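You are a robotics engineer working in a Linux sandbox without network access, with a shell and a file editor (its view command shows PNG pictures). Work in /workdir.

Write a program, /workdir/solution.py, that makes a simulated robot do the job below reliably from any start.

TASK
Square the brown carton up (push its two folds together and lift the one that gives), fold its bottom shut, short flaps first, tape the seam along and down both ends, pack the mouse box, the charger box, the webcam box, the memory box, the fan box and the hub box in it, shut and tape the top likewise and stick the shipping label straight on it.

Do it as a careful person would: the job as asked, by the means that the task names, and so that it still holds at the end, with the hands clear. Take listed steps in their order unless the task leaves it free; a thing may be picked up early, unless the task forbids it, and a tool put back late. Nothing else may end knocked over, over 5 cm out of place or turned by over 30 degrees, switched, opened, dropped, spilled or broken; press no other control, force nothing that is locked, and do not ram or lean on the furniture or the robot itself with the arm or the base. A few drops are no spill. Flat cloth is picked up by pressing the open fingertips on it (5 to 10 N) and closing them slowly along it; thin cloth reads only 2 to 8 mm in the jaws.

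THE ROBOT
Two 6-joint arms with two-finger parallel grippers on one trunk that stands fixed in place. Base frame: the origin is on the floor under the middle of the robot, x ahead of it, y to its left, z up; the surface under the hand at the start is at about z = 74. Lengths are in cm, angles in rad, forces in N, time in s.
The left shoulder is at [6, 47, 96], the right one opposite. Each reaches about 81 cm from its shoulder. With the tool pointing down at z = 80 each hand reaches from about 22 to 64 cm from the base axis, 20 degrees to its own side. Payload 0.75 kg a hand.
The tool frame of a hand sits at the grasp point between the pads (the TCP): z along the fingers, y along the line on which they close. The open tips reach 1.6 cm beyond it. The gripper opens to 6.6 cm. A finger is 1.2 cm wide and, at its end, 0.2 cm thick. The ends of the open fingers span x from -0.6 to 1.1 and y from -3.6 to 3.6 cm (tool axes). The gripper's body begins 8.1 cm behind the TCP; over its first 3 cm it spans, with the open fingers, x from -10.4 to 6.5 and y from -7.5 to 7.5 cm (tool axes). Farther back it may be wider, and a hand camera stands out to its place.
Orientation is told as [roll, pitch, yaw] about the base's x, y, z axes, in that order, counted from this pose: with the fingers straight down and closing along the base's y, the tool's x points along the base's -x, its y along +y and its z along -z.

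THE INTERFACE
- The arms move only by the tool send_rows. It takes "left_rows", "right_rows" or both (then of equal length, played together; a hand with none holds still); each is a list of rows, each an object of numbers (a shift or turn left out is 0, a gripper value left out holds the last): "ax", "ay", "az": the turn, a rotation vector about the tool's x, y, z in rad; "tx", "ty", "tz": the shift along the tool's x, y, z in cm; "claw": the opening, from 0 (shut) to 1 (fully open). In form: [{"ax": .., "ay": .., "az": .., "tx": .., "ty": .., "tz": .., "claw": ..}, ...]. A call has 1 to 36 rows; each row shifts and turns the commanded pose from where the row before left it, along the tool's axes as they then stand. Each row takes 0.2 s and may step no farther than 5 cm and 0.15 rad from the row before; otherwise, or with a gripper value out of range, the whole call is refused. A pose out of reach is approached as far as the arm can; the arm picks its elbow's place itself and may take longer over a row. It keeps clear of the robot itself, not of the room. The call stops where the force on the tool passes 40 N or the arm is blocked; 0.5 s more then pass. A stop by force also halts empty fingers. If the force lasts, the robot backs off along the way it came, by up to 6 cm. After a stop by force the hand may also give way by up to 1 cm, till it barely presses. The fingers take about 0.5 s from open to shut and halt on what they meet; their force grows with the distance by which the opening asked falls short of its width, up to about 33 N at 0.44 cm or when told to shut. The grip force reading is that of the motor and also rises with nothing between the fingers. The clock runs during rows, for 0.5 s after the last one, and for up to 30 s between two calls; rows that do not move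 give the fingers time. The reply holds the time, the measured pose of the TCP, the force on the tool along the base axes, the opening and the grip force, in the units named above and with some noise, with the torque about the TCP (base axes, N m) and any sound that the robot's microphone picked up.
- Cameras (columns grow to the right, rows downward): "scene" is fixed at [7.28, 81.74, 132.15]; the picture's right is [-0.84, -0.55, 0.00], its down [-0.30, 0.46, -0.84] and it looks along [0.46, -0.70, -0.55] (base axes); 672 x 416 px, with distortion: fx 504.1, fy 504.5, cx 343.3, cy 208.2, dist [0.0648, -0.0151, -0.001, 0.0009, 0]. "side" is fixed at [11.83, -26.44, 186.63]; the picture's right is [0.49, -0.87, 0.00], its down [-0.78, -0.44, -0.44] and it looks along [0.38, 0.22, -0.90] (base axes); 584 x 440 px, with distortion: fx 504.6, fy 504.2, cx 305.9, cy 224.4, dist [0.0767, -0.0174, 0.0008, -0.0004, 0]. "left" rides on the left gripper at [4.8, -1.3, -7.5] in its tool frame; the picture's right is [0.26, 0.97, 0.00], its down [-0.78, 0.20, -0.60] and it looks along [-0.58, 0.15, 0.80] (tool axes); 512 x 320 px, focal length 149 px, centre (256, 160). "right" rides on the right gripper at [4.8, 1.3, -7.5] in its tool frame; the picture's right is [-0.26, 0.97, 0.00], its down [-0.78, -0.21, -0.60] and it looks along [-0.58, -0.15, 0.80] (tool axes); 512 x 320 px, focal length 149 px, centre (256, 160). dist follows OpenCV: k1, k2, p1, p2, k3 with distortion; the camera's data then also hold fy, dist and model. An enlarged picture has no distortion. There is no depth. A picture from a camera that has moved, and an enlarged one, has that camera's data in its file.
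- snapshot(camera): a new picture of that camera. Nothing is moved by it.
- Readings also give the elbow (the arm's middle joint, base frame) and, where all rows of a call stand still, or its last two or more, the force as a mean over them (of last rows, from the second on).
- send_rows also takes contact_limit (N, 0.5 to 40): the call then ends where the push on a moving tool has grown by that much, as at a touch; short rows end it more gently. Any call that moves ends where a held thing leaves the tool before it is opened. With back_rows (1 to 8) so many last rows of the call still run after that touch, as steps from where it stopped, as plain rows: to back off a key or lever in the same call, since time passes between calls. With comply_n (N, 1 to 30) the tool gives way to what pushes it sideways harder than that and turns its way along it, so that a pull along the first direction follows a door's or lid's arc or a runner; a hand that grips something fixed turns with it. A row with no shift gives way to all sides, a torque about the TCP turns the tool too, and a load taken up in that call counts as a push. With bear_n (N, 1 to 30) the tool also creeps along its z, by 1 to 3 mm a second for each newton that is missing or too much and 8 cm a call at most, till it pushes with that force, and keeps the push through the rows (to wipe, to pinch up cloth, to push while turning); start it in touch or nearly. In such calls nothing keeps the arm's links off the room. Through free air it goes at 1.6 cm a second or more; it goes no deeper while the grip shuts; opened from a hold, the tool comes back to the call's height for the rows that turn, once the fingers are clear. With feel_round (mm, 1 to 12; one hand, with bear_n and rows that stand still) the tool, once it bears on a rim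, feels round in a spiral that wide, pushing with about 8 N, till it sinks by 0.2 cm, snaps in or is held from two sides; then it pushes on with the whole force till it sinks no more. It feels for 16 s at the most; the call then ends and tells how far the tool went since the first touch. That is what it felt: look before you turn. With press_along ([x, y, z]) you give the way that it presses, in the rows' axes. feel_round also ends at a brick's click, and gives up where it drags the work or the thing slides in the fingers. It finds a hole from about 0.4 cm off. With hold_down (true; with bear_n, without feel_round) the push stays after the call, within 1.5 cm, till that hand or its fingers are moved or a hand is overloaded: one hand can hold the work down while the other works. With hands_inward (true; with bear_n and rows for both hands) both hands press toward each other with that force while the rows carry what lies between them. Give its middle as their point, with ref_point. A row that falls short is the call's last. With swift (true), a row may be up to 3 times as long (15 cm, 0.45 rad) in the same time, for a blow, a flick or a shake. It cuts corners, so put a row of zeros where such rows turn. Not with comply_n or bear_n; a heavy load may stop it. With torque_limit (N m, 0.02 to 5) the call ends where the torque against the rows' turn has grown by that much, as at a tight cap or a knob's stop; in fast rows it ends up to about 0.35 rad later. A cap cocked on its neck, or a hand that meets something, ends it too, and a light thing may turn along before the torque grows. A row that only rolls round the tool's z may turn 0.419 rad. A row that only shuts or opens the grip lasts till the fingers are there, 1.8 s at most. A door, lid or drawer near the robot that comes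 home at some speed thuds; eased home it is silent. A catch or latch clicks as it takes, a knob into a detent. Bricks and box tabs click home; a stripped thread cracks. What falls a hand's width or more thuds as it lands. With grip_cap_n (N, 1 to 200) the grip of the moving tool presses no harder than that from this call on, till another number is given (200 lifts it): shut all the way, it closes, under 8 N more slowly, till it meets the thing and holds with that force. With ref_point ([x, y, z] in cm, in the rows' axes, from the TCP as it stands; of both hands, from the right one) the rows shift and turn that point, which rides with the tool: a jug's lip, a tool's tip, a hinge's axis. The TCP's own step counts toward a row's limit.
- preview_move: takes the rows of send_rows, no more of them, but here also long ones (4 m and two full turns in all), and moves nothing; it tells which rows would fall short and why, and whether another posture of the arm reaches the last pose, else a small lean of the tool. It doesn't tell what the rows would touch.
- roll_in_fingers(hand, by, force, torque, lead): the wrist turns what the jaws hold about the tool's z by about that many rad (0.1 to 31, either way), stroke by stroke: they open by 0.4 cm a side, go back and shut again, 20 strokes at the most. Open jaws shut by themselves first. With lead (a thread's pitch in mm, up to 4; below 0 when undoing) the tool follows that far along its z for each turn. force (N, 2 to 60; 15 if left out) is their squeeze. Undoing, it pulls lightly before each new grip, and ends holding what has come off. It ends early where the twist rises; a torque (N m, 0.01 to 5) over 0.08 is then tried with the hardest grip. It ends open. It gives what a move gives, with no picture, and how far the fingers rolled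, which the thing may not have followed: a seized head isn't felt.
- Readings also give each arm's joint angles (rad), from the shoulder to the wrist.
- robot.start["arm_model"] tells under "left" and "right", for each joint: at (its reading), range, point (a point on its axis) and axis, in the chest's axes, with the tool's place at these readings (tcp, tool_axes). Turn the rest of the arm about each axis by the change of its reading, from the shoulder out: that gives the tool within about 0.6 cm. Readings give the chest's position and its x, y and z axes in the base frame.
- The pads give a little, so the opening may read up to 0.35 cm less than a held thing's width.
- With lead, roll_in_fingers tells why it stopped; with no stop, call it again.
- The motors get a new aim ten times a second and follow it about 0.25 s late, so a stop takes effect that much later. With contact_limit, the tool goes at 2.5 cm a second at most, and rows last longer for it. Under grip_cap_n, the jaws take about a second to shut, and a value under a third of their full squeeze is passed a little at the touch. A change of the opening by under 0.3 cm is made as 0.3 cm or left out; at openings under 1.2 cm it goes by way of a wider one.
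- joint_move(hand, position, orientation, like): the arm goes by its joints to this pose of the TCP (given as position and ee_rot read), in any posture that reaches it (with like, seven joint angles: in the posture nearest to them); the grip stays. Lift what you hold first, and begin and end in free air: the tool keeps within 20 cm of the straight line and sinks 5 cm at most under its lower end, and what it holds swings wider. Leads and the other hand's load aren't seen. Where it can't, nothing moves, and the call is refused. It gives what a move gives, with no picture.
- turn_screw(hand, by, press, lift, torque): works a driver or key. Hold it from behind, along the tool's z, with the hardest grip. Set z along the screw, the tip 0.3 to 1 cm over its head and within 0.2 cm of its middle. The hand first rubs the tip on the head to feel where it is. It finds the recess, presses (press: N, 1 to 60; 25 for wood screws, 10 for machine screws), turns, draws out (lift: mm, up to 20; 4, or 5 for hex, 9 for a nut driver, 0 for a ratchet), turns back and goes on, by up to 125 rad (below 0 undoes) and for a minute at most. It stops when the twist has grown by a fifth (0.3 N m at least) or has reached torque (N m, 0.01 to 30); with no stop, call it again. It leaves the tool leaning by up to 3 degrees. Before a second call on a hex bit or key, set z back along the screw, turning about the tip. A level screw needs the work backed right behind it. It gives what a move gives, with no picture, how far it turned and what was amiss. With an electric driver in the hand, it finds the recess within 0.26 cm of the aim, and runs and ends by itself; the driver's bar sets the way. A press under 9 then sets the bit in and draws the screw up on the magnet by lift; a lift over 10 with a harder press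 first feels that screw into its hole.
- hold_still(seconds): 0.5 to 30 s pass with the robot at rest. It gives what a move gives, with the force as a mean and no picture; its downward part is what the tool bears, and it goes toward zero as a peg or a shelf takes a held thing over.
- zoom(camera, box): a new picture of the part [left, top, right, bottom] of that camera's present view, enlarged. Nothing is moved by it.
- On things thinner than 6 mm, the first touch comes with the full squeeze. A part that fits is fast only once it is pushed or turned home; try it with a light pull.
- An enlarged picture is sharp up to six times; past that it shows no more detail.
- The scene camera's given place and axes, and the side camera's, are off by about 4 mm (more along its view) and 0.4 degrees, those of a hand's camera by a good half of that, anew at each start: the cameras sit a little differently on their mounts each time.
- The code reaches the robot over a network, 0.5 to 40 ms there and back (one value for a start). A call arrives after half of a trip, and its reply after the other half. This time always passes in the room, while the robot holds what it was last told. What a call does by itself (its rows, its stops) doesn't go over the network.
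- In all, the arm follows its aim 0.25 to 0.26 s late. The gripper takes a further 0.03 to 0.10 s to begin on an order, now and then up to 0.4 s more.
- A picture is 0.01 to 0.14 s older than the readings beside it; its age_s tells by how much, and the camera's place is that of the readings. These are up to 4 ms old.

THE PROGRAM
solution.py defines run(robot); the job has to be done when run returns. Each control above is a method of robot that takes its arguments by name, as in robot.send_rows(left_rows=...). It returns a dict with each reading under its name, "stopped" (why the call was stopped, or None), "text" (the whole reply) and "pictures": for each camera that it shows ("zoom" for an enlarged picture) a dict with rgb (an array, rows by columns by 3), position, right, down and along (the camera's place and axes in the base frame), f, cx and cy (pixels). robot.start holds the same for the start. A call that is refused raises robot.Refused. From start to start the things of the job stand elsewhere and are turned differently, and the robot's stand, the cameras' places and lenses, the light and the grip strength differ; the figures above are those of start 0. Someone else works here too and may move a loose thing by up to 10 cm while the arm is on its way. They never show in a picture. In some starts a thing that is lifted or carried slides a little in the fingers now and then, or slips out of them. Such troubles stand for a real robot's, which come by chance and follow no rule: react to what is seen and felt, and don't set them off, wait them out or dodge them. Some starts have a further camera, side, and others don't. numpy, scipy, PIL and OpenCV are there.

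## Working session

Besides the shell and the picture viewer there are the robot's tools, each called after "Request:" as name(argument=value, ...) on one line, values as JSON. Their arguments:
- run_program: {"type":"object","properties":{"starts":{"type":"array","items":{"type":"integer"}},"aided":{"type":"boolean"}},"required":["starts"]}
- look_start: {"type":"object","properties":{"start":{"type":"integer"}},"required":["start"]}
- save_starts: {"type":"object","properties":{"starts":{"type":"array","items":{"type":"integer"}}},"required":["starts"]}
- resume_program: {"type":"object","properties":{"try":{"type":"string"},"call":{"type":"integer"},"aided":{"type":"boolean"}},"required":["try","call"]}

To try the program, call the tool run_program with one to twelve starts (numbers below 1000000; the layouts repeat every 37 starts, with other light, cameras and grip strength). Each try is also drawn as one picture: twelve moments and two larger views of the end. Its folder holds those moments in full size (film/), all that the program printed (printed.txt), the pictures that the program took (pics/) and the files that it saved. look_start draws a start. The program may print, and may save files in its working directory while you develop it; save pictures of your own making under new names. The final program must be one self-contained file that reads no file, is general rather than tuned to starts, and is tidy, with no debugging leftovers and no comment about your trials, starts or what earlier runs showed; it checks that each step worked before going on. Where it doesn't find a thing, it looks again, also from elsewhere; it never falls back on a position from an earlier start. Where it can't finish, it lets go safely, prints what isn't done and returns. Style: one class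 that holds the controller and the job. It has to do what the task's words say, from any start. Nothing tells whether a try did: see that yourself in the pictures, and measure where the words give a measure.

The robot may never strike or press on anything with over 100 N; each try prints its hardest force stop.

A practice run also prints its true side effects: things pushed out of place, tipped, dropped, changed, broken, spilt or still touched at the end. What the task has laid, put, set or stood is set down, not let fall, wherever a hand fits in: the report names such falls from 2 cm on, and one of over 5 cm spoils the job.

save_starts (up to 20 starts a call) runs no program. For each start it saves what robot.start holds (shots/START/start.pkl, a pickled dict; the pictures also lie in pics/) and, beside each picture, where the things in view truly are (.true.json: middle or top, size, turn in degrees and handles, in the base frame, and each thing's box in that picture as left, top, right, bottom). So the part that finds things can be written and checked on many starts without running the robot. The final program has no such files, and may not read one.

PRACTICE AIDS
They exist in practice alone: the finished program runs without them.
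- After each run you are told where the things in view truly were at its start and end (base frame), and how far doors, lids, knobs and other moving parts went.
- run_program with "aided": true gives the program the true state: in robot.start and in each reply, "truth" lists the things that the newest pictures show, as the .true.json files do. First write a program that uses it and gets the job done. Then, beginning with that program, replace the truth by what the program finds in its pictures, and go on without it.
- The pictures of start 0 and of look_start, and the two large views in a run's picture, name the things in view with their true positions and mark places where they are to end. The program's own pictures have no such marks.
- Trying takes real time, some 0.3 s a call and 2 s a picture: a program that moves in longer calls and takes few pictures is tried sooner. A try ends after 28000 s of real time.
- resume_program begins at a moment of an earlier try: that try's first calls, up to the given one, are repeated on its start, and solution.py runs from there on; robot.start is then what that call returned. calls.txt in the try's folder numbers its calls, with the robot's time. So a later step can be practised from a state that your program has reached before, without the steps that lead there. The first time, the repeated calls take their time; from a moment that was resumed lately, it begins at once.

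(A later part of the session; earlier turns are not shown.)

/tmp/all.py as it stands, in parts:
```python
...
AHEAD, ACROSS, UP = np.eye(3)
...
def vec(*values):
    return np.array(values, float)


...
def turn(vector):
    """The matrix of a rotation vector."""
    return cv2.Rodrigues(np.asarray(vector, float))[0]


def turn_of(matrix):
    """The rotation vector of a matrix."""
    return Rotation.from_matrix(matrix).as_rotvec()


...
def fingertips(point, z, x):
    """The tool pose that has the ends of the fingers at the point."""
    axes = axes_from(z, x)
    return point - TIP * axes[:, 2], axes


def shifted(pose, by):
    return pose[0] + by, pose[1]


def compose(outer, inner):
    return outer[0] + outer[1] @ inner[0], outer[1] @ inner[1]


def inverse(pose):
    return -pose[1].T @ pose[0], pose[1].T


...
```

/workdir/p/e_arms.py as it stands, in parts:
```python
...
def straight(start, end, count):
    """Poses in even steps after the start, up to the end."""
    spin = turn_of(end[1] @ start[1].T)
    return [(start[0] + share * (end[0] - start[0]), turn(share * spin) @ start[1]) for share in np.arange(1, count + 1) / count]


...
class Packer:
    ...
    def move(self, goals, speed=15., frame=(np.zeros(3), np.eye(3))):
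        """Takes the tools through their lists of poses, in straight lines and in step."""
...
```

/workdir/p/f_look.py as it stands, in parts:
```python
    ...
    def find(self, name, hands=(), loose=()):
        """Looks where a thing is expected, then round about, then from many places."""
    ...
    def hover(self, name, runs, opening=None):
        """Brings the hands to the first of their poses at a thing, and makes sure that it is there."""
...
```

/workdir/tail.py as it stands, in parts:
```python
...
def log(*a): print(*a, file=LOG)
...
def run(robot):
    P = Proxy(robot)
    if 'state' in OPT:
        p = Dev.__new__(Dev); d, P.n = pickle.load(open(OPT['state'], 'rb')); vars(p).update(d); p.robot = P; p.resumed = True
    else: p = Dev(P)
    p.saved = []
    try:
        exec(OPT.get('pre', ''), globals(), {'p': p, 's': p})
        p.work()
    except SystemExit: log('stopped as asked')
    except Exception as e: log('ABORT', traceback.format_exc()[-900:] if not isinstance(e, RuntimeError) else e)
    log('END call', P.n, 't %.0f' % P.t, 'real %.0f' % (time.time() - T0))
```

Request:
run_program(starts=[2,7,8,11,13,16], aided=true)

```text
start 2: the program ran to its end; ended at 249 s after 179 calls; force stops 0; side effects: none; picture: runs/069_start2/film.png
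truly, at the start (base frame, cm): brown carton middle [42.0, 12.6, 74.2], turned -89.0 degrees; mouse box middle [36.4, 30.5, 75.9], turned -1.0 degrees; brown carton inside top [37.5, 12.5, 82.3], turned -89.0 degrees; charger box middle [41.8, 40.4, 75.7], turned -80.0 degrees; webcam box middle [49.4, 29.5, 76.3], turned -32.0 degrees; memory box middle [69.6, 39.2, 75.0], turned 28.0 degrees; fan box middle [56.1, 42.7, 75.2], turned -35.0 degrees; hub box middle [61.8, 15.4, 75.2], turned 8.0 degrees; shipping label middle [57.3, -41.5, 81.5], turned -74.0 degrees; brown carton back bottom flap middle [33.1, -3.5, 75.1], turned to 0.0 degrees (shut 90.0, open 0.0); brown carton back wall middle [42.2, -3.4, 75.1], turned to 178.0 degrees (shut 90.0, open 0.0); brown carton back top flap middle [51.4, -3.2, 75.1], turned to 0.0 degrees (shut 90.0, open 0.0); brown carton front bottom flap middle [32.8, 12.5, 74.2], turned to 0.0 degrees (shut 90.0, open 0.0); red tape gun middle [45.2, -20.8, 76.9], turned -5.0 degrees; brown carton left bottom flap middle [33.2, 15.5, 74.8], turned to 0.0 degrees (shut 90.0, open 0.0); brown carton left wall middle [41.9, 15.6, 74.8], turned to 2.0 degrees (shut 90.0, open 0.0)
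truly, at the end (base frame, cm): brown carton middle [43.5, 18.0, 74.2], turned -93.0 degrees; mouse box middle [49.1, 59.8, 75.9], turned 150.0 degrees; brown carton inside top [39.0, 18.2, 82.3], turned -93.0 degrees; charger box middle [41.8, 40.4, 75.7], turned -80.0 degrees; webcam box middle [54.8, 53.9, 76.3], turned -31.0 degrees; memory box middle [32.9, 52.3, 75.0], turned 120.0 degrees; fan box middle [56.1, 42.7, 75.2], turned -35.0 degrees; hub box middle [39.9, 60.0, 75.2], turned 180.0 degrees; shipping label middle [57.3, -41.5, 81.5], turned -74.0 degrees; brown carton back wall middle [42.7, 2.0, 75.1], turned to 178.0 degrees (shut 90.0, open 0.0); brown carton left wall middle [43.6, 21.0, 74.8], turned to 2.0 degrees (shut 90.0, open 0.0); brown carton right wall middle [42.5, -1.0, 74.5], turned to 2.0 degrees (shut 90.0, open 0.0); brown carton back bottom flap middle [33.6, 2.4, 75.1], turned to 0.0 degrees (shut 90.0, open 0.0); brown carton front bottom flap middle [34.4, 18.4, 74.2], turned to 0.1 degrees (shut 90.0, open 0.0); brown carton back top flap middle [51.8, 1.5, 75.1], turned to 0.0 degrees (shut 90.0, open 0.0); brown carton front top flap middle [52.6, 17.5, 74.2], turned to 0.0 degrees (shut 90.0, open 0.0)
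truly, parts that move: brown carton back bottom flap turns from 90 (shut) to 0 (open) degrees: 0 at the start, 0 to 0 on the way, 0 at the end; brown carton back wall turns from 90 (shut) to 0 (open) degrees: 178 at the start, 178 to 178 on the way, 178 at the end; brown carton back top flap turns from 90 (shut) to 0 (open) degrees: 0 at the start, 0 to 0 on the way, 0 at the end; brown carton front bottom flap turns from 90 (shut) to 0 (open) degrees: 0 at the start, 0 to 0.1 on the way, 0.1 at the end; brown carton left bottom flap turns from 90 (shut) to 0 (open) degrees: 0 at the start, 0 to 0 on the way, 0 at the end; brown carton left wall turns from 90 (shut) to 0 (open) degrees: 2 at the start, 2 to 2 on the way, 2 at the end; brown carton left top flap turns from 90 (shut) to 0 (open) degrees: 0 at the start, 0 to 0 on the way, 0 at the end; brown carton front top flap turns from 90 (shut) to 0 (open) degrees: 0 at the start, 0 to 0 on the way, 0 at the end

start 7: the program ran to its end; ended at 329 s after 211 calls; force stops 0; side effects: none; picture: runs/069_start7/film.png
truly, at the start (base frame, cm): brown carton middle [38.3, 10.3, 74.2], turned -70.0 degrees; mouse box middle [47.7, 34.4, 75.9], turned -76.0 degrees; brown carton inside top [34.1, 8.8, 82.3], turned -70.0 degrees; charger box middle [32.4, 45.8, 75.7], turned 35.0 degrees; webcam box middle [61.7, 29.8, 76.3], turned -133.0 degrees; memory box middle [44.0, 44.7, 75.0], turned -122.0 degrees; fan box middle [53.6, 48.4, 75.2], turned -87.0 degrees; hub box middle [60.6, 19.7, 75.2], turned -98.0 degrees; shipping label middle [61.9, -39.9, 81.5], turned -82.0 degrees; brown carton front bottom flap middle [29.7, 7.3, 74.2], turned to 0.0 degrees (shut 90.0, open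 0.0); brown carton left bottom flap middle [29.1, 10.2, 74.8], turned to 0.0 degrees (shut 90.0, open 0.0); brown carton back bottom flap middle [35.1, -7.8, 75.1], turned to 0.0 degrees (shut 90.0, open 0.0); brown carton left wall middle [37.3, 13.1, 74.8], turned to 2.0 degrees (shut 90.0, open 0.0); brown carton right bottom flap middle [36.4, -10.5, 74.5], turned to -0.0 degrees (shut 90.0, open 0.0); brown carton back wall middle [43.7, -4.8, 75.1], turned to 178.0 degrees (shut 90.0, open 0.0); brown carton right wall middle [44.7, -7.6, 74.5], turned to 2.0 degrees (shut 90.0, open 0.0)
truly, at the end (base frame, cm): brown carton middle [42.8, 13.9, 74.2], turned -81.0 degrees; mouse box middle [52.4, 58.7, 75.9], turned -59.0 degrees; brown carton inside top [38.4, 13.2, 82.3], turned -81.0 degrees; charger box middle [32.4, 45.8, 75.7], turned 35.0 degrees; webcam box middle [34.2, 57.1, 76.3], turned 29.0 degrees; memory box middle [44.0, 44.7, 75.0], turned -122.0 degrees; fan box middle [53.6, 48.4, 75.2], turned -87.0 degrees; hub box middle [41.7, 58.5, 75.2], turned 31.0 degrees; shipping label middle [61.9, -39.9, 81.5], turned -82.0 degrees; brown carton back wall middle [45.3, -1.9, 75.1], turned to 178.0 degrees (shut 90.0, open 0.0); brown carton left wall middle [42.3, 16.8, 74.8], turned to 2.0 degrees (shut 90.0, open 0.0); brown carton front bottom flap middle [33.8, 12.4, 74.2], turned to 0.1 degrees (shut 90.0, open 0.0); brown carton back bottom flap middle [36.3, -3.4, 75.1], turned to 0.0 degrees (shut 90.0, open 0.0); brown carton right wall middle [45.8, -4.9, 74.5], turned to 2.0 degrees (shut 90.0, open 0.0); brown carton left bottom flap middle [33.7, 15.5, 74.8], turned to 0.0 degrees (shut 90.0, open 0.0); brown carton front top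 flap middle [51.8, 15.3, 74.2], turned to 0.1 degrees (shut 90.0, open 0.0)
truly, parts that move: brown carton front bottom flap turns from 90 (shut) to 0 (open) degrees: 0 at the start, 0 to 0.1 on the way, 0.1 at the end; brown carton left bottom flap turns from 90 (shut) to 0 (open) degrees: 0 at the start, 0 to 0 on the way, 0 at the end; brown carton back bottom flap turns from 90 (shut) to 0 (open) degrees: 0 at the start, 0 to 0 on the way, 0 at the end; brown carton left wall turns from 90 (shut) to 0 (open) degrees: 2 at the start, 2 to 2 on the way, 2 at the end; brown carton right bottom flap turns from 90 (shut) to 0 (open) degrees: -0 at the start, -0 to -0 on the way, -0 at the end; brown carton back wall turns from 90 (shut) to 0 (open) degrees: 178 at the start, 178 to 178 on the way, 178 at the end; brown carton right wall turns from 90 (shut) to 0 (open) degrees: 2 at the start, 2 to 2 on the way, 2 at the end; brown carton left top flap turns from 90 (shut) to 0 (open) degrees: 0 at the start, 0 to 0 on the way, 0 at the end

start 8: the program ran to its end; ended at 217 s after 162 calls; force stops 0; side effects: none; picture: runs/069_start8/film.png
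truly, at the start (base frame, cm): brown carton middle [43.0, 8.0, 74.2], turned -90.0 degrees; mouse box middle [33.2, 27.2, 75.9], turned 12.0 degrees; brown carton inside top [38.5, 8.0, 82.3], turned -90.0 degrees; charger box middle [30.3, 40.2, 75.7], turned 48.0 degrees; webcam box middle [51.0, 28.0, 76.3], turned -36.0 degrees; memory box middle [66.5, 32.8, 75.0], turned 133.0 degrees; fan box middle [45.7, 41.0, 75.2], turned 129.0 degrees; hub box middle [63.4, 43.7, 75.2], turned 66.0 degrees; shipping label middle [53.5, -42.5, 81.5], turned -90.0 degrees; brown carton back bottom flap middle [33.9, -8.0, 75.1], turned to 0.0 degrees (shut 90.0, open 0.0); brown carton front bottom flap middle [33.9, 8.0, 74.2], turned to 0.0 degrees (shut 90.0, open 0.0); brown carton left bottom flap middle [34.3, 11.0, 74.8], turned to 0.0 degrees (shut 90.0, open 0.0); brown carton back wall middle [43.0, -8.0, 75.1], turned to 178.0 degrees (shut 90.0, open 0.0); brown carton left wall middle [43.0, 11.0, 74.8], turned to 2.0 degrees (shut 90.0, open 0.0); brown carton back top flap middle [52.1, -8.0, 75.1], turned to 0.0 degrees (shut 90.0, open 0.0); brown carton front top flap middle [52.1, 8.0, 74.2], turned to 0.0 degrees (shut 90.0, open 0.0)
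truly, at the end (base frame, cm): brown carton middle [44.1, 13.3, 74.2], turned -93.0 degrees; mouse box middle [49.1, 57.2, 75.9], turned 151.0 degrees; brown carton inside top [39.6, 13.5, 82.3], turned -93.0 degrees; charger box middle [30.3, 40.2, 75.7], turned 48.0 degrees; webcam box middle [57.9, 52.6, 76.3], turned 31.0 degrees; memory box middle [39.8, 60.1, 75.0], turned -179.0 degrees; fan box middle [45.7, 41.0, 75.2], turned 129.0 degrees; hub box middle [63.4, 43.7, 75.2], turned 66.0 degrees; shipping label middle [53.5, -42.5, 81.5], turned -90.0 degrees; brown carton back wall middle [43.4, -2.7, 75.1], turned to 178.0 degrees (shut 90.0, open 0.0); brown carton left wall middle [44.2, 16.3, 74.8], turned to 2.0 degrees (shut 90.0, open 0.0); brown carton front bottom flap middle [35.0, 13.7, 74.2], turned to 0.1 degrees (shut 90.0, open 0.0); brown carton back bottom flap middle [34.2, -2.3, 75.1], turned to 0.0 degrees (shut 90.0, open 0.0); brown carton right wall middle [43.2, -5.7, 74.5], turned to 2.0 degrees (shut 90.0, open 0.0); brown carton front top flap middle [53.2, 12.9, 74.2], turned to 0.0 degrees (shut 90.0, open 0.0); brown carton back top flap middle [52.5, -3.1, 75.1], turned to 0.0 degrees (shut 90.0, open 0.0)
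truly, parts that move: brown carton back bottom flap turns from 90 (shut) to 0 (open) degrees: 0 at the start, 0 to 0 on the way, 0 at the end; brown carton front bottom flap turns from 90 (shut) to 0 (open) degrees: 0 at the start, 0 to 0.1 on the way, 0.1 at the end; brown carton left bottom flap turns from 90 (shut) to 0 (open) degrees: 0 at the start, 0 to 0 on the way, 0 at the end; brown carton back wall turns from 90 (shut) to 0 (open) degrees: 178 at the start, 178 to 178 on the way, 178 at the end; brown carton left wall turns from 90 (shut) to 0 (open) degrees: 2 at the start, 2 to 2 on the way, 2 at the end; brown carton back top flap turns from 90 (shut) to 0 (open) degrees: 0 at the start, 0 to 0 on the way, 0 at the end; brown carton front top flap turns from 90 (shut) to 0 (open) degrees: 0 at the start, 0 to 0 on the way, 0 at the end; brown carton left top flap turns from 90 (shut) to 0 (open) degrees: 0 at the start, 0 to 0 on the way, 0 at the end

start 11: the program ran to its end; ended at 241 s after 177 calls; force stops 0; side effects: none; picture: runs/069_start11/film.png
truly, at the start (base frame, cm): brown carton middle [43.0, 13.0, 74.2], turned -90.0 degrees; mouse box middle [31.7, 37.5, 75.9], turned -166.0 degrees; brown carton inside top [38.5, 13.0, 82.3], turned -90.0 degrees; charger box middle [34.0, 50.0, 75.7], turned -77.0 degrees; webcam box middle [46.8, 29.4, 76.3], turned -106.0 degrees; memory box middle [62.6, 34.1, 75.0], turned -77.0 degrees; fan box middle [65.3, 11.9, 75.2], turned 164.0 degrees; hub box middle [56.7, 46.6, 75.2], turned -32.0 degrees; shipping label middle [53.5, -37.5, 81.5], turned -90.0 degrees; brown carton back bottom flap middle [33.9, -3.0, 75.1], turned to 0.0 degrees (shut 90.0,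 open 0.0); brown carton back wall middle [43.0, -3.0, 75.1], turned to 178.0 degrees (shut 90.0, open 0.0); brown carton back top flap middle [52.1, -3.0, 75.1], turned to 0.0 degrees (shut 90.0, open 0.0); brown carton front bottom flap middle [33.9, 13.0, 74.2], turned to 0.0 degrees (shut 90.0, open 0.0); brown carton left bottom flap middle [34.3, 16.0, 74.8], turned to 0.0 degrees (shut 90.0, open 0.0); brown carton left wall middle [43.0, 16.0, 74.8], turned to 2.0 degrees (shut 90.0, open 0.0); red tape gun middle [44.9, -22.5, 76.9], turned 0.0 degrees
truly, at the end (base frame, cm): brown carton middle [43.6, 17.7, 74.2], turned -90.0 degrees; mouse box middle [59.9, 59.5, 75.9], turned 31.0 degrees; brown carton inside top [39.1, 17.6, 82.3], turned -90.0 degrees; charger box middle [34.0, 50.0, 75.7], turned -77.0 degrees; webcam box middle [50.8, 59.7, 76.3], turned 30.0 degrees; memory box middle [40.5, 59.8, 75.0], turned -30.0 degrees; fan box middle [48.2, 50.7, 75.2], turned -118.0 degrees; hub box middle [56.7, 46.6, 75.2], turned -32.0 degrees; shipping label middle [53.5, -37.5, 81.5], turned -90.0 degrees; brown carton back wall middle [43.6, 1.7, 75.1], turned to 178.0 degrees (shut 90.0, open 0.0); brown carton left wall middle [43.5, 20.7, 74.8], turned to 2.0 degrees (shut 90.0, open 0.0); brown carton right wall middle [43.6, -1.4, 74.5], turned to 2.0 degrees (shut 90.0, open 0.0); brown carton back bottom flap middle [34.5, 1.6, 75.1], turned to 0.0 degrees (shut 90.0, open 0.0); brown carton front bottom flap middle [34.4, 17.6, 74.2], turned to 0.1 degrees (shut 90.0, open 0.0); brown carton back top flap middle [52.8, 1.7, 75.1], turned to 0.0 degrees (shut 90.0, open 0.0); brown carton front top flap middle [52.7, 17.7, 74.2], turned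 to 0.1 degrees (shut 90.0, open 0.0)
truly, parts that move: brown carton back bottom flap turns from 90 (shut) to 0 (open) degrees: 0 at the start, 0 to 0 on the way, 0 at the end; brown carton back wall turns from 90 (shut) to 0 (open) degrees: 178 at the start, 178 to 178 on the way, 178 at the end; brown carton back top flap turns from 90 (shut) to 0 (open) degrees: 0 at the start, 0 to 0 on the way, 0 at the end; brown carton front bottom flap turns from 90 (shut) to 0 (open) degrees: 0 at the start, 0 to 0.1 on the way, 0.1 at the end; brown carton left bottom flap turns from 90 (shut) to 0 (open) degrees: 0 at the start, 0 to 0 on the way, 0 at the end; brown carton left wall turns from 90 (shut) to 0 (open) degrees: 2 at the start, 2 to 2 on the way, 2 at the end; brown carton left top flap turns from 90 (shut) to 0 (open) degrees: 0 at the start, 0 to 0 on the way, 0 at the end; brown carton front top flap turns from 90 (shut) to 0 (open) degrees: 0 at the start, 0 to 0.1 on the way, 0.1 at the end

start 13: the program ran to its end; ended at 228 s after 161 calls; force stops 0; side effects: none; picture: runs/069_start13/film.png
truly, at the start (base frame, cm): brown carton middle [43.0, 13.0, 74.2], turned -90.0 degrees; mouse box middle [36.3, 51.5, 75.9], turned 82.0 degrees; brown carton inside top [38.5, 13.0, 82.3], turned -90.0 degrees; charger box middle [33.3, 34.2, 75.7], turned -180.0 degrees; webcam box middle [63.3, 13.4, 76.3], turned 50.0 degrees; memory box middle [54.4, 48.2, 75.0], turned 23.0 degrees; fan box middle [57.9, 30.4, 75.2], turned -148.0 degrees; hub box middle [66.3, 43.0, 75.2], turned 111.0 degrees; shipping label middle [53.5, -37.5, 81.5], turned -90.0 degrees; brown carton back bottom flap middle [33.9, -3.0, 75.1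], turned to 0.0 degrees (shut 90.0, open 0.0); brown carton back wall middle [43.0, -3.0, 75.1], turned to 178.0 degrees (shut 90.0, open 0.0); brown carton front bottom flap middle [33.9, 13.0, 74.2], turned to 0.0 degrees (shut 90.0, open 0.0); brown carton left bottom flap middle [34.3, 16.0, 74.8], turned to 0.0 degrees (shut 90.0, open 0.0); brown carton left wall middle [43.0, 16.0, 74.8], turned to 2.0 degrees (shut 90.0, open 0.0); brown carton back top flap middle [52.1, -3.0, 75.1], turned to 0.0 degrees (shut 90.0, open 0.0); brown carton front top flap middle [52.1, 13.0, 74.2], turned to 0.0 degrees (shut 90.0, open 0.0)
truly, at the end (base frame, cm): brown carton middle [43.5, 17.4, 74.2], turned -92.0 degrees; mouse box middle [32.1, 43.8, 75.9], turned 77.0 degrees; brown carton inside top [39.1, 17.5, 82.3], turned -92.0 degrees; charger box middle [56.3, 60.0, 75.7], turned 29.0 degrees; webcam box middle [49.0, 57.0, 76.3], turned -150.0 degrees; memory box middle [54.4, 48.2, 75.0], turned 23.0 degrees; fan box middle [38.2, 60.1, 75.2], turned 180.0 degrees; hub box middle [66.3, 43.0, 75.2], turned 111.0 degrees; shipping label middle [53.5, -37.5, 81.5], turned -90.0 degrees; brown carton back wall middle [43.0, 1.4, 75.1], turned to 178.0 degrees (shut 90.0, open 0.0); brown carton left wall middle [43.6, 20.4, 74.8], turned to 2.0 degrees (shut 90.0, open 0.0); brown carton back bottom flap middle [33.9, 1.7, 75.1], turned to 0.0 degrees (shut 90.0, open 0.0); brown carton front bottom flap middle [34.4, 17.7, 74.2], turned to 0.1 degrees (shut 90.0, open 0.0); brown carton back top flap middle [52.2, 1.2, 75.1], turned to 0.0 degrees (shut 90.0, open 0.0); brown carton front top flap middle [52.7, 17.1, 74.2], turned to 0.0 degrees (shut 90.0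, open 0.0); brown carton left bottom flap middle [34.9, 20.7, 74.8], turned to 0.0 degrees (shut 90.0, open 0.0)
truly, parts that move: brown carton back bottom flap turns from 90 (shut) to 0 (open) degrees: 0 at the start, 0 to 0 on the way, 0 at the end; brown carton back wall turns from 90 (shut) to 0 (open) degrees: 178 at the start, 178 to 178 on the way, 178 at the end; brown carton front bottom flap turns from 90 (shut) to 0 (open) degrees: 0 at the start, 0 to 0.1 on the way, 0.1 at the end; brown carton left bottom flap turns from 90 (shut) to 0 (open) degrees: 0 at the start, 0 to 0 on the way, 0 at the end; brown carton left wall turns from 90 (shut) to 0 (open) degrees: 2 at the start, 2 to 2 on the way, 2 at the end; brown carton back top flap turns from 90 (shut) to 0 (open) degrees: 0 at the start, 0 to 0 on the way, 0 at the end; brown carton front top flap turns from 90 (shut) to 0 (open) degrees: 0 at the start, 0 to 0 on the way, 0 at the end; brown carton left top flap turns from 90 (shut) to 0 (open) degrees: 0 at the start, 0 to 0 on the way, 0 at the end

start 16: the program ran to its end; ended at 230 s after 163 calls; force stops 0; side effects: none; picture: runs/069_start16/film.png
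truly, at the start (base frame, cm): brown carton middle [43.0, 13.0, 74.2], turned -90.0 degrees; mouse box middle [56.6, 30.5, 75.9], turned -157.0 degrees; brown carton inside top [38.5, 13.0, 82.3], turned -90.0 degrees; charger box middle [33.8, 48.8, 75.7], turned 165.0 degrees; webcam box middle [44.8, 39.6, 76.3], turned 3.0 degrees; memory box middle [50.3, 49.8, 75.0], turned -117.0 degrees; fan box middle [36.1, 37.4, 75.2], turned -172.0 degrees; hub box middle [61.4, 16.2, 75.2], turned 112.0 degrees; shipping label middle [53.5, -37.5, 81.5], turned -90.0 degrees; brown carton back bottom flap middle [33.9, -3.0, 75.1], turned to 0.0 degrees (shut 90.0, open 0.0); brown carton front bottom flap middle [33.9, 13.0, 74.2], turned to 0.0 degrees (shut 90.0, open 0.0); brown carton back wall middle [43.0, -3.0, 75.1], turned to 178.0 degrees (shut 90.0, open 0.0); brown carton left bottom flap middle [34.3, 16.0, 74.8], turned to 0.0 degrees (shut 90.0, open 0.0); brown carton left wall middle [43.0, 16.0, 74.8], turned to 2.0 degrees (shut 90.0, open 0.0); brown carton back top flap middle [52.1, -3.0, 75.1], turned to 0.0 degrees (shut 90.0, open 0.0); brown carton front top flap middle [52.1, 13.0, 74.2], turned to 0.0 degrees (shut 90.0, open 0.0)
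truly, at the end (base frame, cm): brown carton middle [43.4, 17.5, 74.2], turned -90.0 degrees; mouse box middle [32.5, 60.2, 75.9], turned -60.0 degrees; brown carton inside top [38.9, 17.5, 82.3], turned -90.0 degrees; charger box middle [33.8, 48.8, 75.7], turned 165.0 degrees; webcam box middle [45.8, 59.9, 76.3], turned 149.0 degrees; memory box middle [50.3, 49.8, 75.0], turned -117.0 degrees; fan box middle [36.1, 37.4, 75.2], turned -172.0 degrees; hub box middle [56.4, 60.2, 75.2], turned 61.0 degrees; shipping label middle [53.5, -37.5, 81.5], turned -90.0 degrees; brown carton back wall middle [43.4, 1.5, 75.1], turned to 178.0 degrees (shut 90.0, open 0.0); brown carton left wall middle [43.4, 20.5, 74.8], turned to 2.0 degrees (shut 90.0, open 0.0); brown carton back bottom flap middle [34.3, 1.5, 75.1], turned to 0.0 degrees (shut 90.0, open 0.0); brown carton right wall middle [43.4, -1.5, 74.5], turned to 2.0 degrees (shut 90.0, open 0.0); brown carton front bottom flap middle [34.2, 17.5, 74.2], turned to 0.1 degrees (shut 90.0, open 0.0); brown carton back top flap middle [52.6, 1.6, 75.1], turned to 0.0 degrees (shut 90.0, open 0.0); brown carton front top flap middle [52.5, 17.6, 74.2], turned to 0.1 degrees (shut 90.0, open 0.0)
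truly, parts that move: brown carton back bottom flap turns from 90 (shut) to 0 (open) degrees: 0 at the start, 0 to 0 on the way, 0 at the end; brown carton front bottom flap turns from 90 (shut) to 0 (open) degrees: 0 at the start, 0 to 0.1 on the way, 0.1 at the end; brown carton back wall turns from 90 (shut) to 0 (open) degrees: 178 at the start, 178 to 178 on the way, 178 at the end; brown carton left bottom flap turns from 90 (shut) to 0 (open) degrees: 0 at the start, 0 to 0 on the way, 0 at the end; brown carton left wall turns from 90 (shut) to 0 (open) degrees: 2 at the start, 2 to 2 on the way, 2 at the end; brown carton back top flap turns from 90 (shut) to 0 (open) degrees: 0 at the start, 0 to 0 on the way, 0 at the end; brown carton front top flap turns from 90 (shut) to 0 (open) degrees: 0 at the start, 0 to 0.1 on the way, 0.1 at the end; brown carton left top flap turns from 90 (shut) to 0 (open) degrees: 0 at the start, 0 to 0 on the way, 0 at the end
```

```bash
cd /workdir && cut -c1-220 runs/069_start2/log.txt | grep -v "^    \." | head -60; grep "^    \." runs/069_start2/log.txt | tail -14 | cut -c1-200; tail -qn3 runs/069_*/log.txt | cut -c1-200
```

```text
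STEP 0 find the things call 0 t 0 real 0
   52 spot carton lying [42.32 12.93 74.  ] yaw -88.9 [88.  0.  0.  0.  0.] q0.76 c0.65 moved 5.4 | err [ 0.32  0.33 -0.2 ] 0.1 bab=0 bat=0 baw=178 frb=0 leb=0 lew=2 rib=-0 riw=2 | survey:1114
   52 spot gun gun [ 45.64 -20.44  76.9 ] yaw -4.7 q0.92 c0.85 moved 11.7 | err [0.44 0.36 0.  ] 0.3 tilt 0 | survey:1114
   52 spot feeder feeder [ 57.68 -41.21  81.5 ] yaw 16.3 q0.79 c0.74 moved 7.4 | err [0.38 0.29 0.  ] 0.3 | survey:1114
   52 spot mouse mouse [36.63 30.79 75.9 ] yaw -90.6 q0.98 c0.74 moved 16.0 | err [0.23 0.29 0.  ] 0.4 tilt 0 | survey:1114
   52 spot webcam webcam [49.57 29.88 76.3 ] yaw 58.6 q0.93 c0.59 moved 7.9 | err [0.17 0.38 0.  ] 0.6 tilt 0 | survey:1114
   52 spot memory memory [69.7  39.62 75.  ] yaw -62.2 q0.96 c0.82 moved 26.4 | err [0.1  0.42 0.  ] -0.2 tilt 0 | survey:1114
   52 spot fan fan [56.19 43.07 75.2 ] yaw 55.2 q0.93 c0.90 moved 22.0 | err [0.09 0.37 0.  ] 0.2 tilt 0 | survey:1114
   52 spot charger charger [41.99 40.67 75.7 ] yaw 9.9 q0.97 c0.68 moved 20.3 | err [0.19 0.27 0.  ] -0.1 tilt 0 | survey:1114
   52 spot hub hub [62.   15.74 75.2 ] yaw -81.4 q0.94 c0.85 moved 13.5 | err [0.2  0.34 0.  ] 0.6 tilt 0 | survey:1114
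STEP 1 set the boxes aside call 52 t 102 real 73
   56 spot webcam webcam [49.55 29.88 76.3 ] yaw 58.6 q1.00 c0.63 moved 0.0 | err [0.15 0.38 0.  ] 0.6 tilt 0 | hover:1078 take_box:1200 move_box:1243
   71 spot webcam webcam [54.89 54.24 76.3 ] yaw 59.7 q1.00 c0.76 moved 0.3 | err [0.09 0.34 0.  ] 0.7 tilt 0 | set_box_down:1235 move_box:1244 make_room:1252
   75 spot mouse mouse [36.63 30.74 75.9 ] yaw -90.6 q1.00 c0.73 moved 0.0 | err [0.23 0.24 0.  ] 0.4 tilt 0 | hover:1078 take_box:1200 move_box:1243
   90 spot mouse mouse [49.14 60.1  75.9 ] yaw 59.8 q1.00 c0.75 moved 0.2 | err [0.14 0.3  0.  ] -0.2 tilt 0 | set_box_down:1235 move_box:1244 make_room:1252
   94 spot hub hub [61.96 15.72 75.2 ] yaw -81.4 q1.00 c0.86 moved 0.0 | err [0.16 0.32 0.  ] 0.6 tilt 0 | hover:1078 take_box:1200 move_box:1243
   108 spot hub hub [39.97 59.92 75.2 ] yaw 90.2 q0.92 c0.58 moved 0.1 | err [ 0.07 -0.08  0.  ] 0.2 tilt 0 | set_box_down:1235 move_box:1244 make_room:1252
   112 spot memory memory [69.71 39.55 75.  ] yaw -62.3 q1.00 c0.79 moved 0.0 | err [0.11 0.35 0.  ] -0.3 tilt 0 | hover:1078 take_box:1200 move_box:1243
   124 spot memory memory [32.94 52.63 75.  ] yaw 30.2 q1.00 c0.62 moved 0.5 | err [0.04 0.33 0.  ] 0.2 tilt 0 | set_box_down:1235 move_box:1244 make_room:1252
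STEP 2 square the carton up call 124 t 207 real 125
   128 spot carton lying [42.24 12.92 74.  ] yaw -89.0 [88.  0.  0.  0.  0.] q0.79 c0.64 moved 0.1 | err [ 0.24  0.32 -0.2 ] 0.0 bab=0 bat=0 baw=178 frb=0 frt=0 leb=0 let=0 lew=2 | hover:1078 drag_carton:1309 break_open:
   135 spot carton lying [43.75 17.88 74.  ] yaw -92.5 [88.  0.  0.  0.  0.] q0.77 c0.65 moved 0.8 | err [ 0.25  0.28 -0.2 ] 0.5 bab=0 bat=0 baw=178 frb=0 frt=0 leb=0 lew=2 | drag_carton:1316 break_open:1321 square_up:13
   139 spot carton lying [43.74 17.85 74.  ] yaw -92.6 [88.  0.  0.  0.  0.] q0.80 c0.69 moved 0.0 | err [ 0.24  0.25 -0.2 ] 0.4 bab=0 bat=0 baw=178 frb=0 frt=0 leb=0 let=0 lew=2 | hover:1078 drag_carton:1309 break_open:
   146 spot carton lying [43.89 17.86 74.  ] yaw -92.5 [88.  0.  0.  0.  0.] q0.76 c0.67 moved 0.7 | err [ 0.29  0.36 -0.2 ] 0.5 bab=0 bat=0 baw=178 frb=0 frt=0 leb=0 lew=2 | drag_carton:1316 break_open:1321 square_up:13
   150 spot carton lying [43.88 17.85 74.  ] yaw -92.5 [88.  0.  0.  0.  0.] q0.79 c0.71 moved 0.0 | err [ 0.28  0.35 -0.2 ] 0.5 bab=0 bat=0 baw=178 frb=0 frt=0 leb=0 lew=2 | hover:1078 drag_carton:1309 break_open:1321
   157 spot carton lying [43.75 18.14 74.  ] yaw -92.5 [88.  0.  0.  0.  0.] q0.78 c0.64 moved 0.6 | err [ 0.25  0.34 -0.2 ] 0.5 bab=0 bat=0 baw=178 frb=0 frt=0 leb=0 lew=2 | drag_carton:1316 break_open:1321 square_up:13
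   161 spot carton lying [43.74 18.13 74.  ] yaw -92.6 [88.  0.  0.  0.  0.] q0.81 c0.69 moved 0.0 | err [ 0.24  0.33 -0.2 ] 0.4 bab=0 bat=0 baw=178 frb=0 frt=0 leb=0 lew=2 | hover:1078 drag_carton:1309 break_open:1321
   168 spot carton lying [43.69 18.25 74.  ] yaw -92.6 [88.  0.  0.  0.  0.] q0.78 c0.66 moved 0.6 | err [ 0.29  0.35 -0.2 ] 0.4 bab=0 bat=0 baw=178 frb=0 frt=0 leb=0 let=0 lew=2 | drag_carton:1316 break_open:1321 square
   172 spot carton lying [43.66 18.25 74.  ] yaw -92.7 [88.  0.  0.  0.  0.] q0.79 c0.73 moved 0.0 | err [ 0.26  0.35 -0.2 ] 0.3 bab=0 bat=0 baw=178 frb=0 frt=0 leb=0 let=0 lew=2 | hover:1078 drag_carton:1309 break_open:
   179 spot carton lying [43.73 18.28 74.  ] yaw -92.7 [88.  0.  0.  0.  0.] q0.78 c0.63 moved 0.6 | err [ 0.23  0.28 -0.2 ] 0.3 bab=0 bat=0 baw=178 frb=0 frt=0 leb=0 lew=2 | drag_carton:1316 break_open:1321 square_up:13
ERROR 2 179 RuntimeError('the flat carton does not come along') ['square_up:1341', 'break_open:1321', 'drag_carton:1317']
ABORT the flat carton does not come along
END call 179 t 248 real 158
    . 151 t229 l [43.4  9.7 78.3] lag[-0.2 -0.2  0.2] F[ 1. -1.  2.] w6.59 drag_carton:1311 break_open:1321 square_up:1341
    . 152 t230 l [43.6  9.6 76.8] lag[ 0.  -0.3  1.5] F[-8.  8. 21.] w6.59 drag_carton:1312 break_open:1321 square_up:1341
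    . 153 t232 l [43.1  9.5 76.9] lag[ 0.2 -1.   1.6] F[ 5. -6.  8.] w6.59 drag_carton:1313 break_open:1321 square_up:1341
    . 154 t233 l [42.7 10.3 82.3] lag[-0.3 -0.3 -0.3] F[-0. -0. -4.] w6.59 drag_carton:1314 break_open:1321 square_up:1341
    . 158 t235 l [43.3 10.1 82.7] lag[-0.1 -0.   0.1] F[-7.  6.  0.] w6.59 travel:993 drag_carton:1308 break_open:1321
    . 162 t236 l [43.4 10.  78.2] lag[ 0.  -0.1  0.1] F[ 1. -1.  1.] w6.59 drag_carton:1311 break_open:1321 square_up:1341
    . 163 t238 l [43.4 10.  76.9] lag[ 0.  -0.2  1.6] F[-8.  9. 22.] w6.59 drag_carton:1312 break_open:1321 square_up:1341
    . 164 t239 l [43.1  9.9 76.9] lag[ 0.1 -0.7  1.6] F[ 3. -2. 11.] w6.59 drag_carton:1313 break_open:1321 square_up:1341
    . 165 t241 l [42.7 10.4 82.3] lag[-0.3 -0.1 -0.3] F[-0. -0. -4.] w6.59 drag_carton:1314 break_open:1321 square_up:1341
    . 169 t242 l [43.2 10.2 82.8] lag[-0.1 -0.1  0.2] F[-7.  7.  0.] w6.59 travel:993 drag_carton:1308 break_open:1321
    . 173 t244 l [43.2 10.2 78. ] lag[-0.1 -0.  -0.1] F[0. 0. 2.] w6.59 drag_carton:1311 break_open:1321 square_up:1341
    . 174 t245 l [43.3 10.1 76.8] lag[ 0.  -0.2  1.5] F[-6.  6. 23.] w6.59 drag_carton:1312 break_open:1321 square_up:1341
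    . 175 t247 l [42.9  9.9 76.9] lag[ 0.  -0.6  1.6] F[-5.  4.  9.] w6.59 drag_carton:1313 break_open:1321 square_up:1341
    . 176 t248 l [42.6 10.4 82.2] lag[-0.4 -0.2 -0.4] F[ 1.  0. -4.] w6.59 drag_carton:1314 break_open:1321 square_up:1341
ERROR 2 177 RuntimeError('the flat carton does not come along') ['square_up:1341', 'break_open:1321', 'drag_carton:1317']
ABORT the flat carton does not come along
END call 177 t 241 real 168
ERROR 2 161 RuntimeError('the flat carton does not come along') ['square_up:1341', 'break_open:1321', 'drag_carton:1317']
ABORT the flat carton does not come along
END call 161 t 228 real 141
ERROR 2 163 RuntimeError('the flat carton does not come along') ['square_up:1341', 'break_open:1321', 'drag_carton:1317']
ABORT the flat carton does not come along
END call 163 t 230 real 154
ERROR 2 179 RuntimeError('the flat carton does not come along') ['square_up:1341', 'break_open:1321', 'drag_carton:1317']
ABORT the flat carton does not come along
END call 179 t 248 real 158
ERROR 2 211 RuntimeError('the flat carton does not come along') ['square_up:1341', 'break_open:1321', 'drag_carton:1317']
ABORT the flat carton does not come along
END call 211 t 329 real 186
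ERROR 2 162 RuntimeError('the flat carton does not come along') ['square_up:1341', 'break_open:1321', 'drag_carton:1317']
ABORT the flat carton does not come along
END call 162 t 217 real 145
```

```bash
cd /workdir && mkdir -p x && cat > x/drag.py <<'EOF'
for (u,v,x,depth,rot) in ((10.5,-4.7,-ACROSS,1.3,-.3),(10.5,-4.7,-AHEAD,1.3,.3),(10.5,-4.7,-ACROSS,.7,-.3),(10.5,-4.7,-AHEAD,.7,.3),(10.5,0,-ACROSS,.7,-.3),(7,-4.7,-ACROSS,.9,.3),(-8,-4.7,-ACROSS,1.,-.3),(9,-8,-ACROSS,1.,.3)):
    touch=fingertips(vec(u,v,1.),-UP,x)
    try:
        start=s.hover('carton',{LEFT:[shifted(touch,6*UP),touch]},6.6)
        pressed=shifted(touch,-depth*UP)
        s.move({LEFT:[shifted(touch,1.5*UP)]},10,start); s.move({LEFT:[pressed]},3,start)
        P=compose(start,pressed); Q=P[0],turn(UP*rot)@P[1]
        s.move({LEFT:[Q]},4); s.move({LEFT:[shifted(Q,6*UP)]},6)
        e=compose(Q,inverse(pressed)); s.things['carton'].pose=straight(start,e,2)[0]
        end=s.find('carton',[LEFT]).pose
        log('RESULT',u,v,x,depth,'asked %.0f got %.1f'%(np.degrees(rot),np.degrees(turn_of(end[1]@start[1].T)[2])),'press point moved',compose(end,touch)[0]-compose(start,touch)[0])
    except RuntimeError as e: log('RESULT',u,v,e)
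raise SystemExit
EOF
sed -i "s/exec(OPT.get('pre', ''), globals(), {'p': p, 's': p})/if 'pre' in OPT: exec(open('\/workdir\/x\/%s.py' % OPT['pre']).read(), {**globals(), 's': p})/" tail.py
./build run=069_start7 from=2 pre=drag
```

```text
resume 069_start7 call 156
```

Request:
resume_program(try="069_start7", call=156, aided=true)

```text
start 7: the program ran to its end; ended at 357 s after 88 calls; force stops 0; side effects: none; picture: runs/070_start7/film.png
truly, at the start (base frame, cm): brown carton middle [38.3, 10.3, 74.2], turned -70.0 degrees; mouse box middle [47.7, 34.4, 75.9], turned -76.0 degrees; brown carton inside top [34.1, 8.8, 82.3], turned -70.0 degrees; charger box middle [32.4, 45.8, 75.7], turned 35.0 degrees; webcam box middle [61.7, 29.8, 76.3], turned -133.0 degrees; memory box middle [44.0, 44.7, 75.0], turned -122.0 degrees; fan box middle [53.6, 48.4, 75.2], turned -87.0 degrees; hub box middle [60.6, 19.7, 75.2], turned -98.0 degrees; shipping label middle [61.9, -39.9, 81.5], turned -82.0 degrees; brown carton front bottom flap middle [29.7, 7.3, 74.2], turned to 0.0 degrees (shut 90.0, open 0.0); brown carton left bottom flap middle [29.1, 10.2, 74.8], turned to 0.0 degrees (shut 90.0, open 0.0); brown carton back bottom flap middle [35.1, -7.8, 75.1], turned to 0.0 degrees (shut 90.0, open 0.0); brown carton left wall middle [37.3, 13.1, 74.8], turned to 2.0 degrees (shut 90.0, open 0.0); brown carton right bottom flap middle [36.4, -10.5, 74.5], turned to -0.0 degrees (shut 90.0, open 0.0); brown carton back wall middle [43.7, -4.8, 75.1], turned to 178.0 degrees (shut 90.0, open 0.0); brown carton right wall middle [44.7, -7.6, 74.5], turned to 2.0 degrees (shut 90.0, open 0.0)
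truly, at the end (base frame, cm): brown carton middle [36.4, 9.5, 74.2], turned -61.0 degrees; mouse box middle [52.4, 58.7, 75.9], turned -59.0 degrees; brown carton inside top [32.5, 7.3, 82.3], turned -61.0 degrees; charger box middle [32.4, 45.8, 75.7], turned 35.0 degrees; webcam box middle [34.2, 57.1, 76.3], turned 29.0 degrees; memory box middle [44.0, 44.7, 75.0], turned -122.0 degrees; fan box middle [53.6, 48.4, 75.2], turned -87.0 degrees; hub box middle [41.7, 58.5, 75.2], turned 31.0 degrees; shipping label middle [61.9, -39.9, 81.5], turned -82.0 degrees; brown carton back bottom flap middle [36.2, -9.0, 75.1], turned to 0.5 degrees (shut 90.0, open 0.0); brown carton front bottom flap middle [28.4, 5.0, 74.2], turned to 0.1 degrees (shut 90.0, open 0.0); brown carton back wall middle [44.2, -4.5, 75.1], turned to 178.0 degrees (shut 90.0, open 0.0); brown carton right bottom flap middle [38.0, -11.4, 74.4], turned to -0.1 degrees (shut 90.0, open 0.0); brown carton left bottom flap middle [27.3, 7.9, 74.8], turned to 0.2 degrees (shut 90.0, open 0.0); brown carton right wall middle [45.6, -7.2, 74.5], turned to 2.0 degrees (shut 90.0, open 0.0); brown carton left wall middle [34.9, 12.1, 74.8], turned to 2.0 degrees (shut 90.0, open 0.0)
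truly, parts that move: brown carton front bottom flap turns from 90 (shut) to 0 (open) degrees: 0 at the start, 0 to 0.1 on the way, 0.1 at the end; brown carton left bottom flap turns from 90 (shut) to 0 (open) degrees: 0 at the start, 0 to 0.3 on the way, 0.2 at the end; brown carton back bottom flap turns from 90 (shut) to 0 (open) degrees: 0 at the start, 0 to 0.5 on the way, 0.5 at the end; brown carton left wall turns from 90 (shut) to 0 (open) degrees: 2 at the start, 2 to 2 on the way, 2 at the end; brown carton right bottom flap turns from 90 (shut) to 0 (open) degrees: -0 at the start, -0.1 to 0.1 on the way, -0.1 at the end; brown carton back wall turns from 90 (shut) to 0 (open) degrees: 178 at the start, 178 to 178 on the way, 178 at the end; brown carton right wall turns from 90 (shut) to 0 (open) degrees: 2 at the start, 2 to 2 on the way, 2 at the end; brown carton left top flap turns from 90 (shut) to 0 (open) degrees: 0 at the start, 0 to 0 on the way, 0 at the end
```

```bash
cd /workdir && ./lg | grep -E "RESULT|ABORT|ERR|STOP|<module>:[89]" | cut -c1-150
```

```text
    . 163 t290 l [36.7 -1.8 76.9] lag[-0.6 -0.7  1.6] F[-8.  5. 20.] w6.60 <module>:8 <module>:74 _run_code:88
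    . 164 t292 l [36.9 -1.2 80.8] lag[-0.3 -0.1 -0.5] F[-1.  1. -4.] w6.60 <module>:8 <module>:74 _run_code:88
RESULT 10.5 -4.7 [-0. -1. -0.] 1.3 asked -17 got -0.9 press point moved [ 0.43 -0.21  0.  ]
    . 174 t300 l [38.3 -1.8 76.9] lag[ 0.6 -0.5  1.6] F[-1.  1. 16.] w6.60 <module>:8 <module>:74 _run_code:88
    . 175 t302 l [37.7 -1.1 80.9] lag[ 0.1  0.2 -0.4] F[ 1. -0. -4.] w6.60 <module>:8 <module>:74 _run_code:88
RESULT 10.5 -4.7 [-1. -0. -0.] 1.3 asked 17 got 8.9 press point moved [-0.07  0.05  0.  ]
    . 185 t310 l [36.9 -1.8 77. ] lag[-0.7 -0.5  1.1] F[-6.  1. 16.] w6.60 <module>:8 <module>:74 _run_code:88
    . 186 t312 l [37.4 -1.3 81.5] lag[-0.2 -0.  -0.4] F[-1.  0. -3.] w6.60 <module>:8 <module>:74 _run_code:88
RESULT 10.5 -4.7 [-0. -1. -0.] 0.7 asked -17 got -0.4 press point moved [ 0.25 -0.01  0.  ]
    . 196 t320 l [38.4 -1.5 76.9] lag[ 0.5 -0.2  1. ] F[ 2. -1. 13.] w6.60 <module>:8 <module>:74 _run_code:88
    . 197 t322 l [37.9 -1.1 81.6] lag[ 0.1  0.2 -0.3] F[ 3. -4. -3.] w6.60 <module>:8 <module>:74 _run_code:88
RESULT 10.5 -4.7 [-1. -0. -0.] 0.7 asked 17 got 1.7 press point moved [-0.23  0.24  0.  ]
    . 207 t330 l [41.2  0.7 77. ] lag[-0.5 -0.5  1.1] F[-7.  1. 16.] w6.60 <module>:8 <module>:74 _run_code:88
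    . 208 t331 l [41.5  1.3 81.6] lag[-0.2  0.1 -0.3] F[-1.  1. -3.] w6.60 <module>:8 <module>:74 _run_code:88
RESULT 10.5 0 [-0. -1. -0.] 0.7 asked -17 got -0.3 press point moved [ 0.22 -0.03  0.  ]
    . 218 t338 l [37.   2.5 76.9] lag[0.8 0.4 1.2] F[-2.  9. 18.] w6.60 <module>:8 <module>:74 _run_code:88
    . 219 t339 l [36.3  2.3 81.4] lag[ 0.1  0.2 -0.3] F[-0.  1. -4.] w6.60 <module>:8 <module>:74 _run_code:88
RESULT 7 -4.7 [-0. -1. -0.] 0.9 asked 17 got 0.2 press point moved [-0.07 -0.32  0.  ]
    . 229 t347 l [30.  15.  76.5] lag[1.1 0.2 0.9] F[ 4.  5. 17.] w6.58 <module>:8 <module>:74 _run_code:88
    . 230 t348 l [29.1 15.  81.4] lag[ 0.1  0.2 -0.2] F[-0.  1. -4.] w6.60 <module>:8 <module>:74 _run_code:88
RESULT -8 -4.7 [-0. -1. -0.] 1.0 asked -17 got -0.1 press point moved [-0.59 -0.13  0.  ]
    . 240 t356 l [34.2 -1.6 76.9] lag[0.7 0.2 1.3] F[ 2.  6. 20.] w6.60 <module>:8 <module>:74 _run_code:88
    . 241 t357 l [33.3 -1.7 81.2] lag[-0.2  0.1 -0.4] F[-0.  0. -3.] w6.60 <module>:8 <module>:74 _run_code:88
RESULT 9 -8 [-0. -1. -0.] 1.0 asked 17 got 0.5 press point moved [ 0.02 -0.52  0.  ]
```

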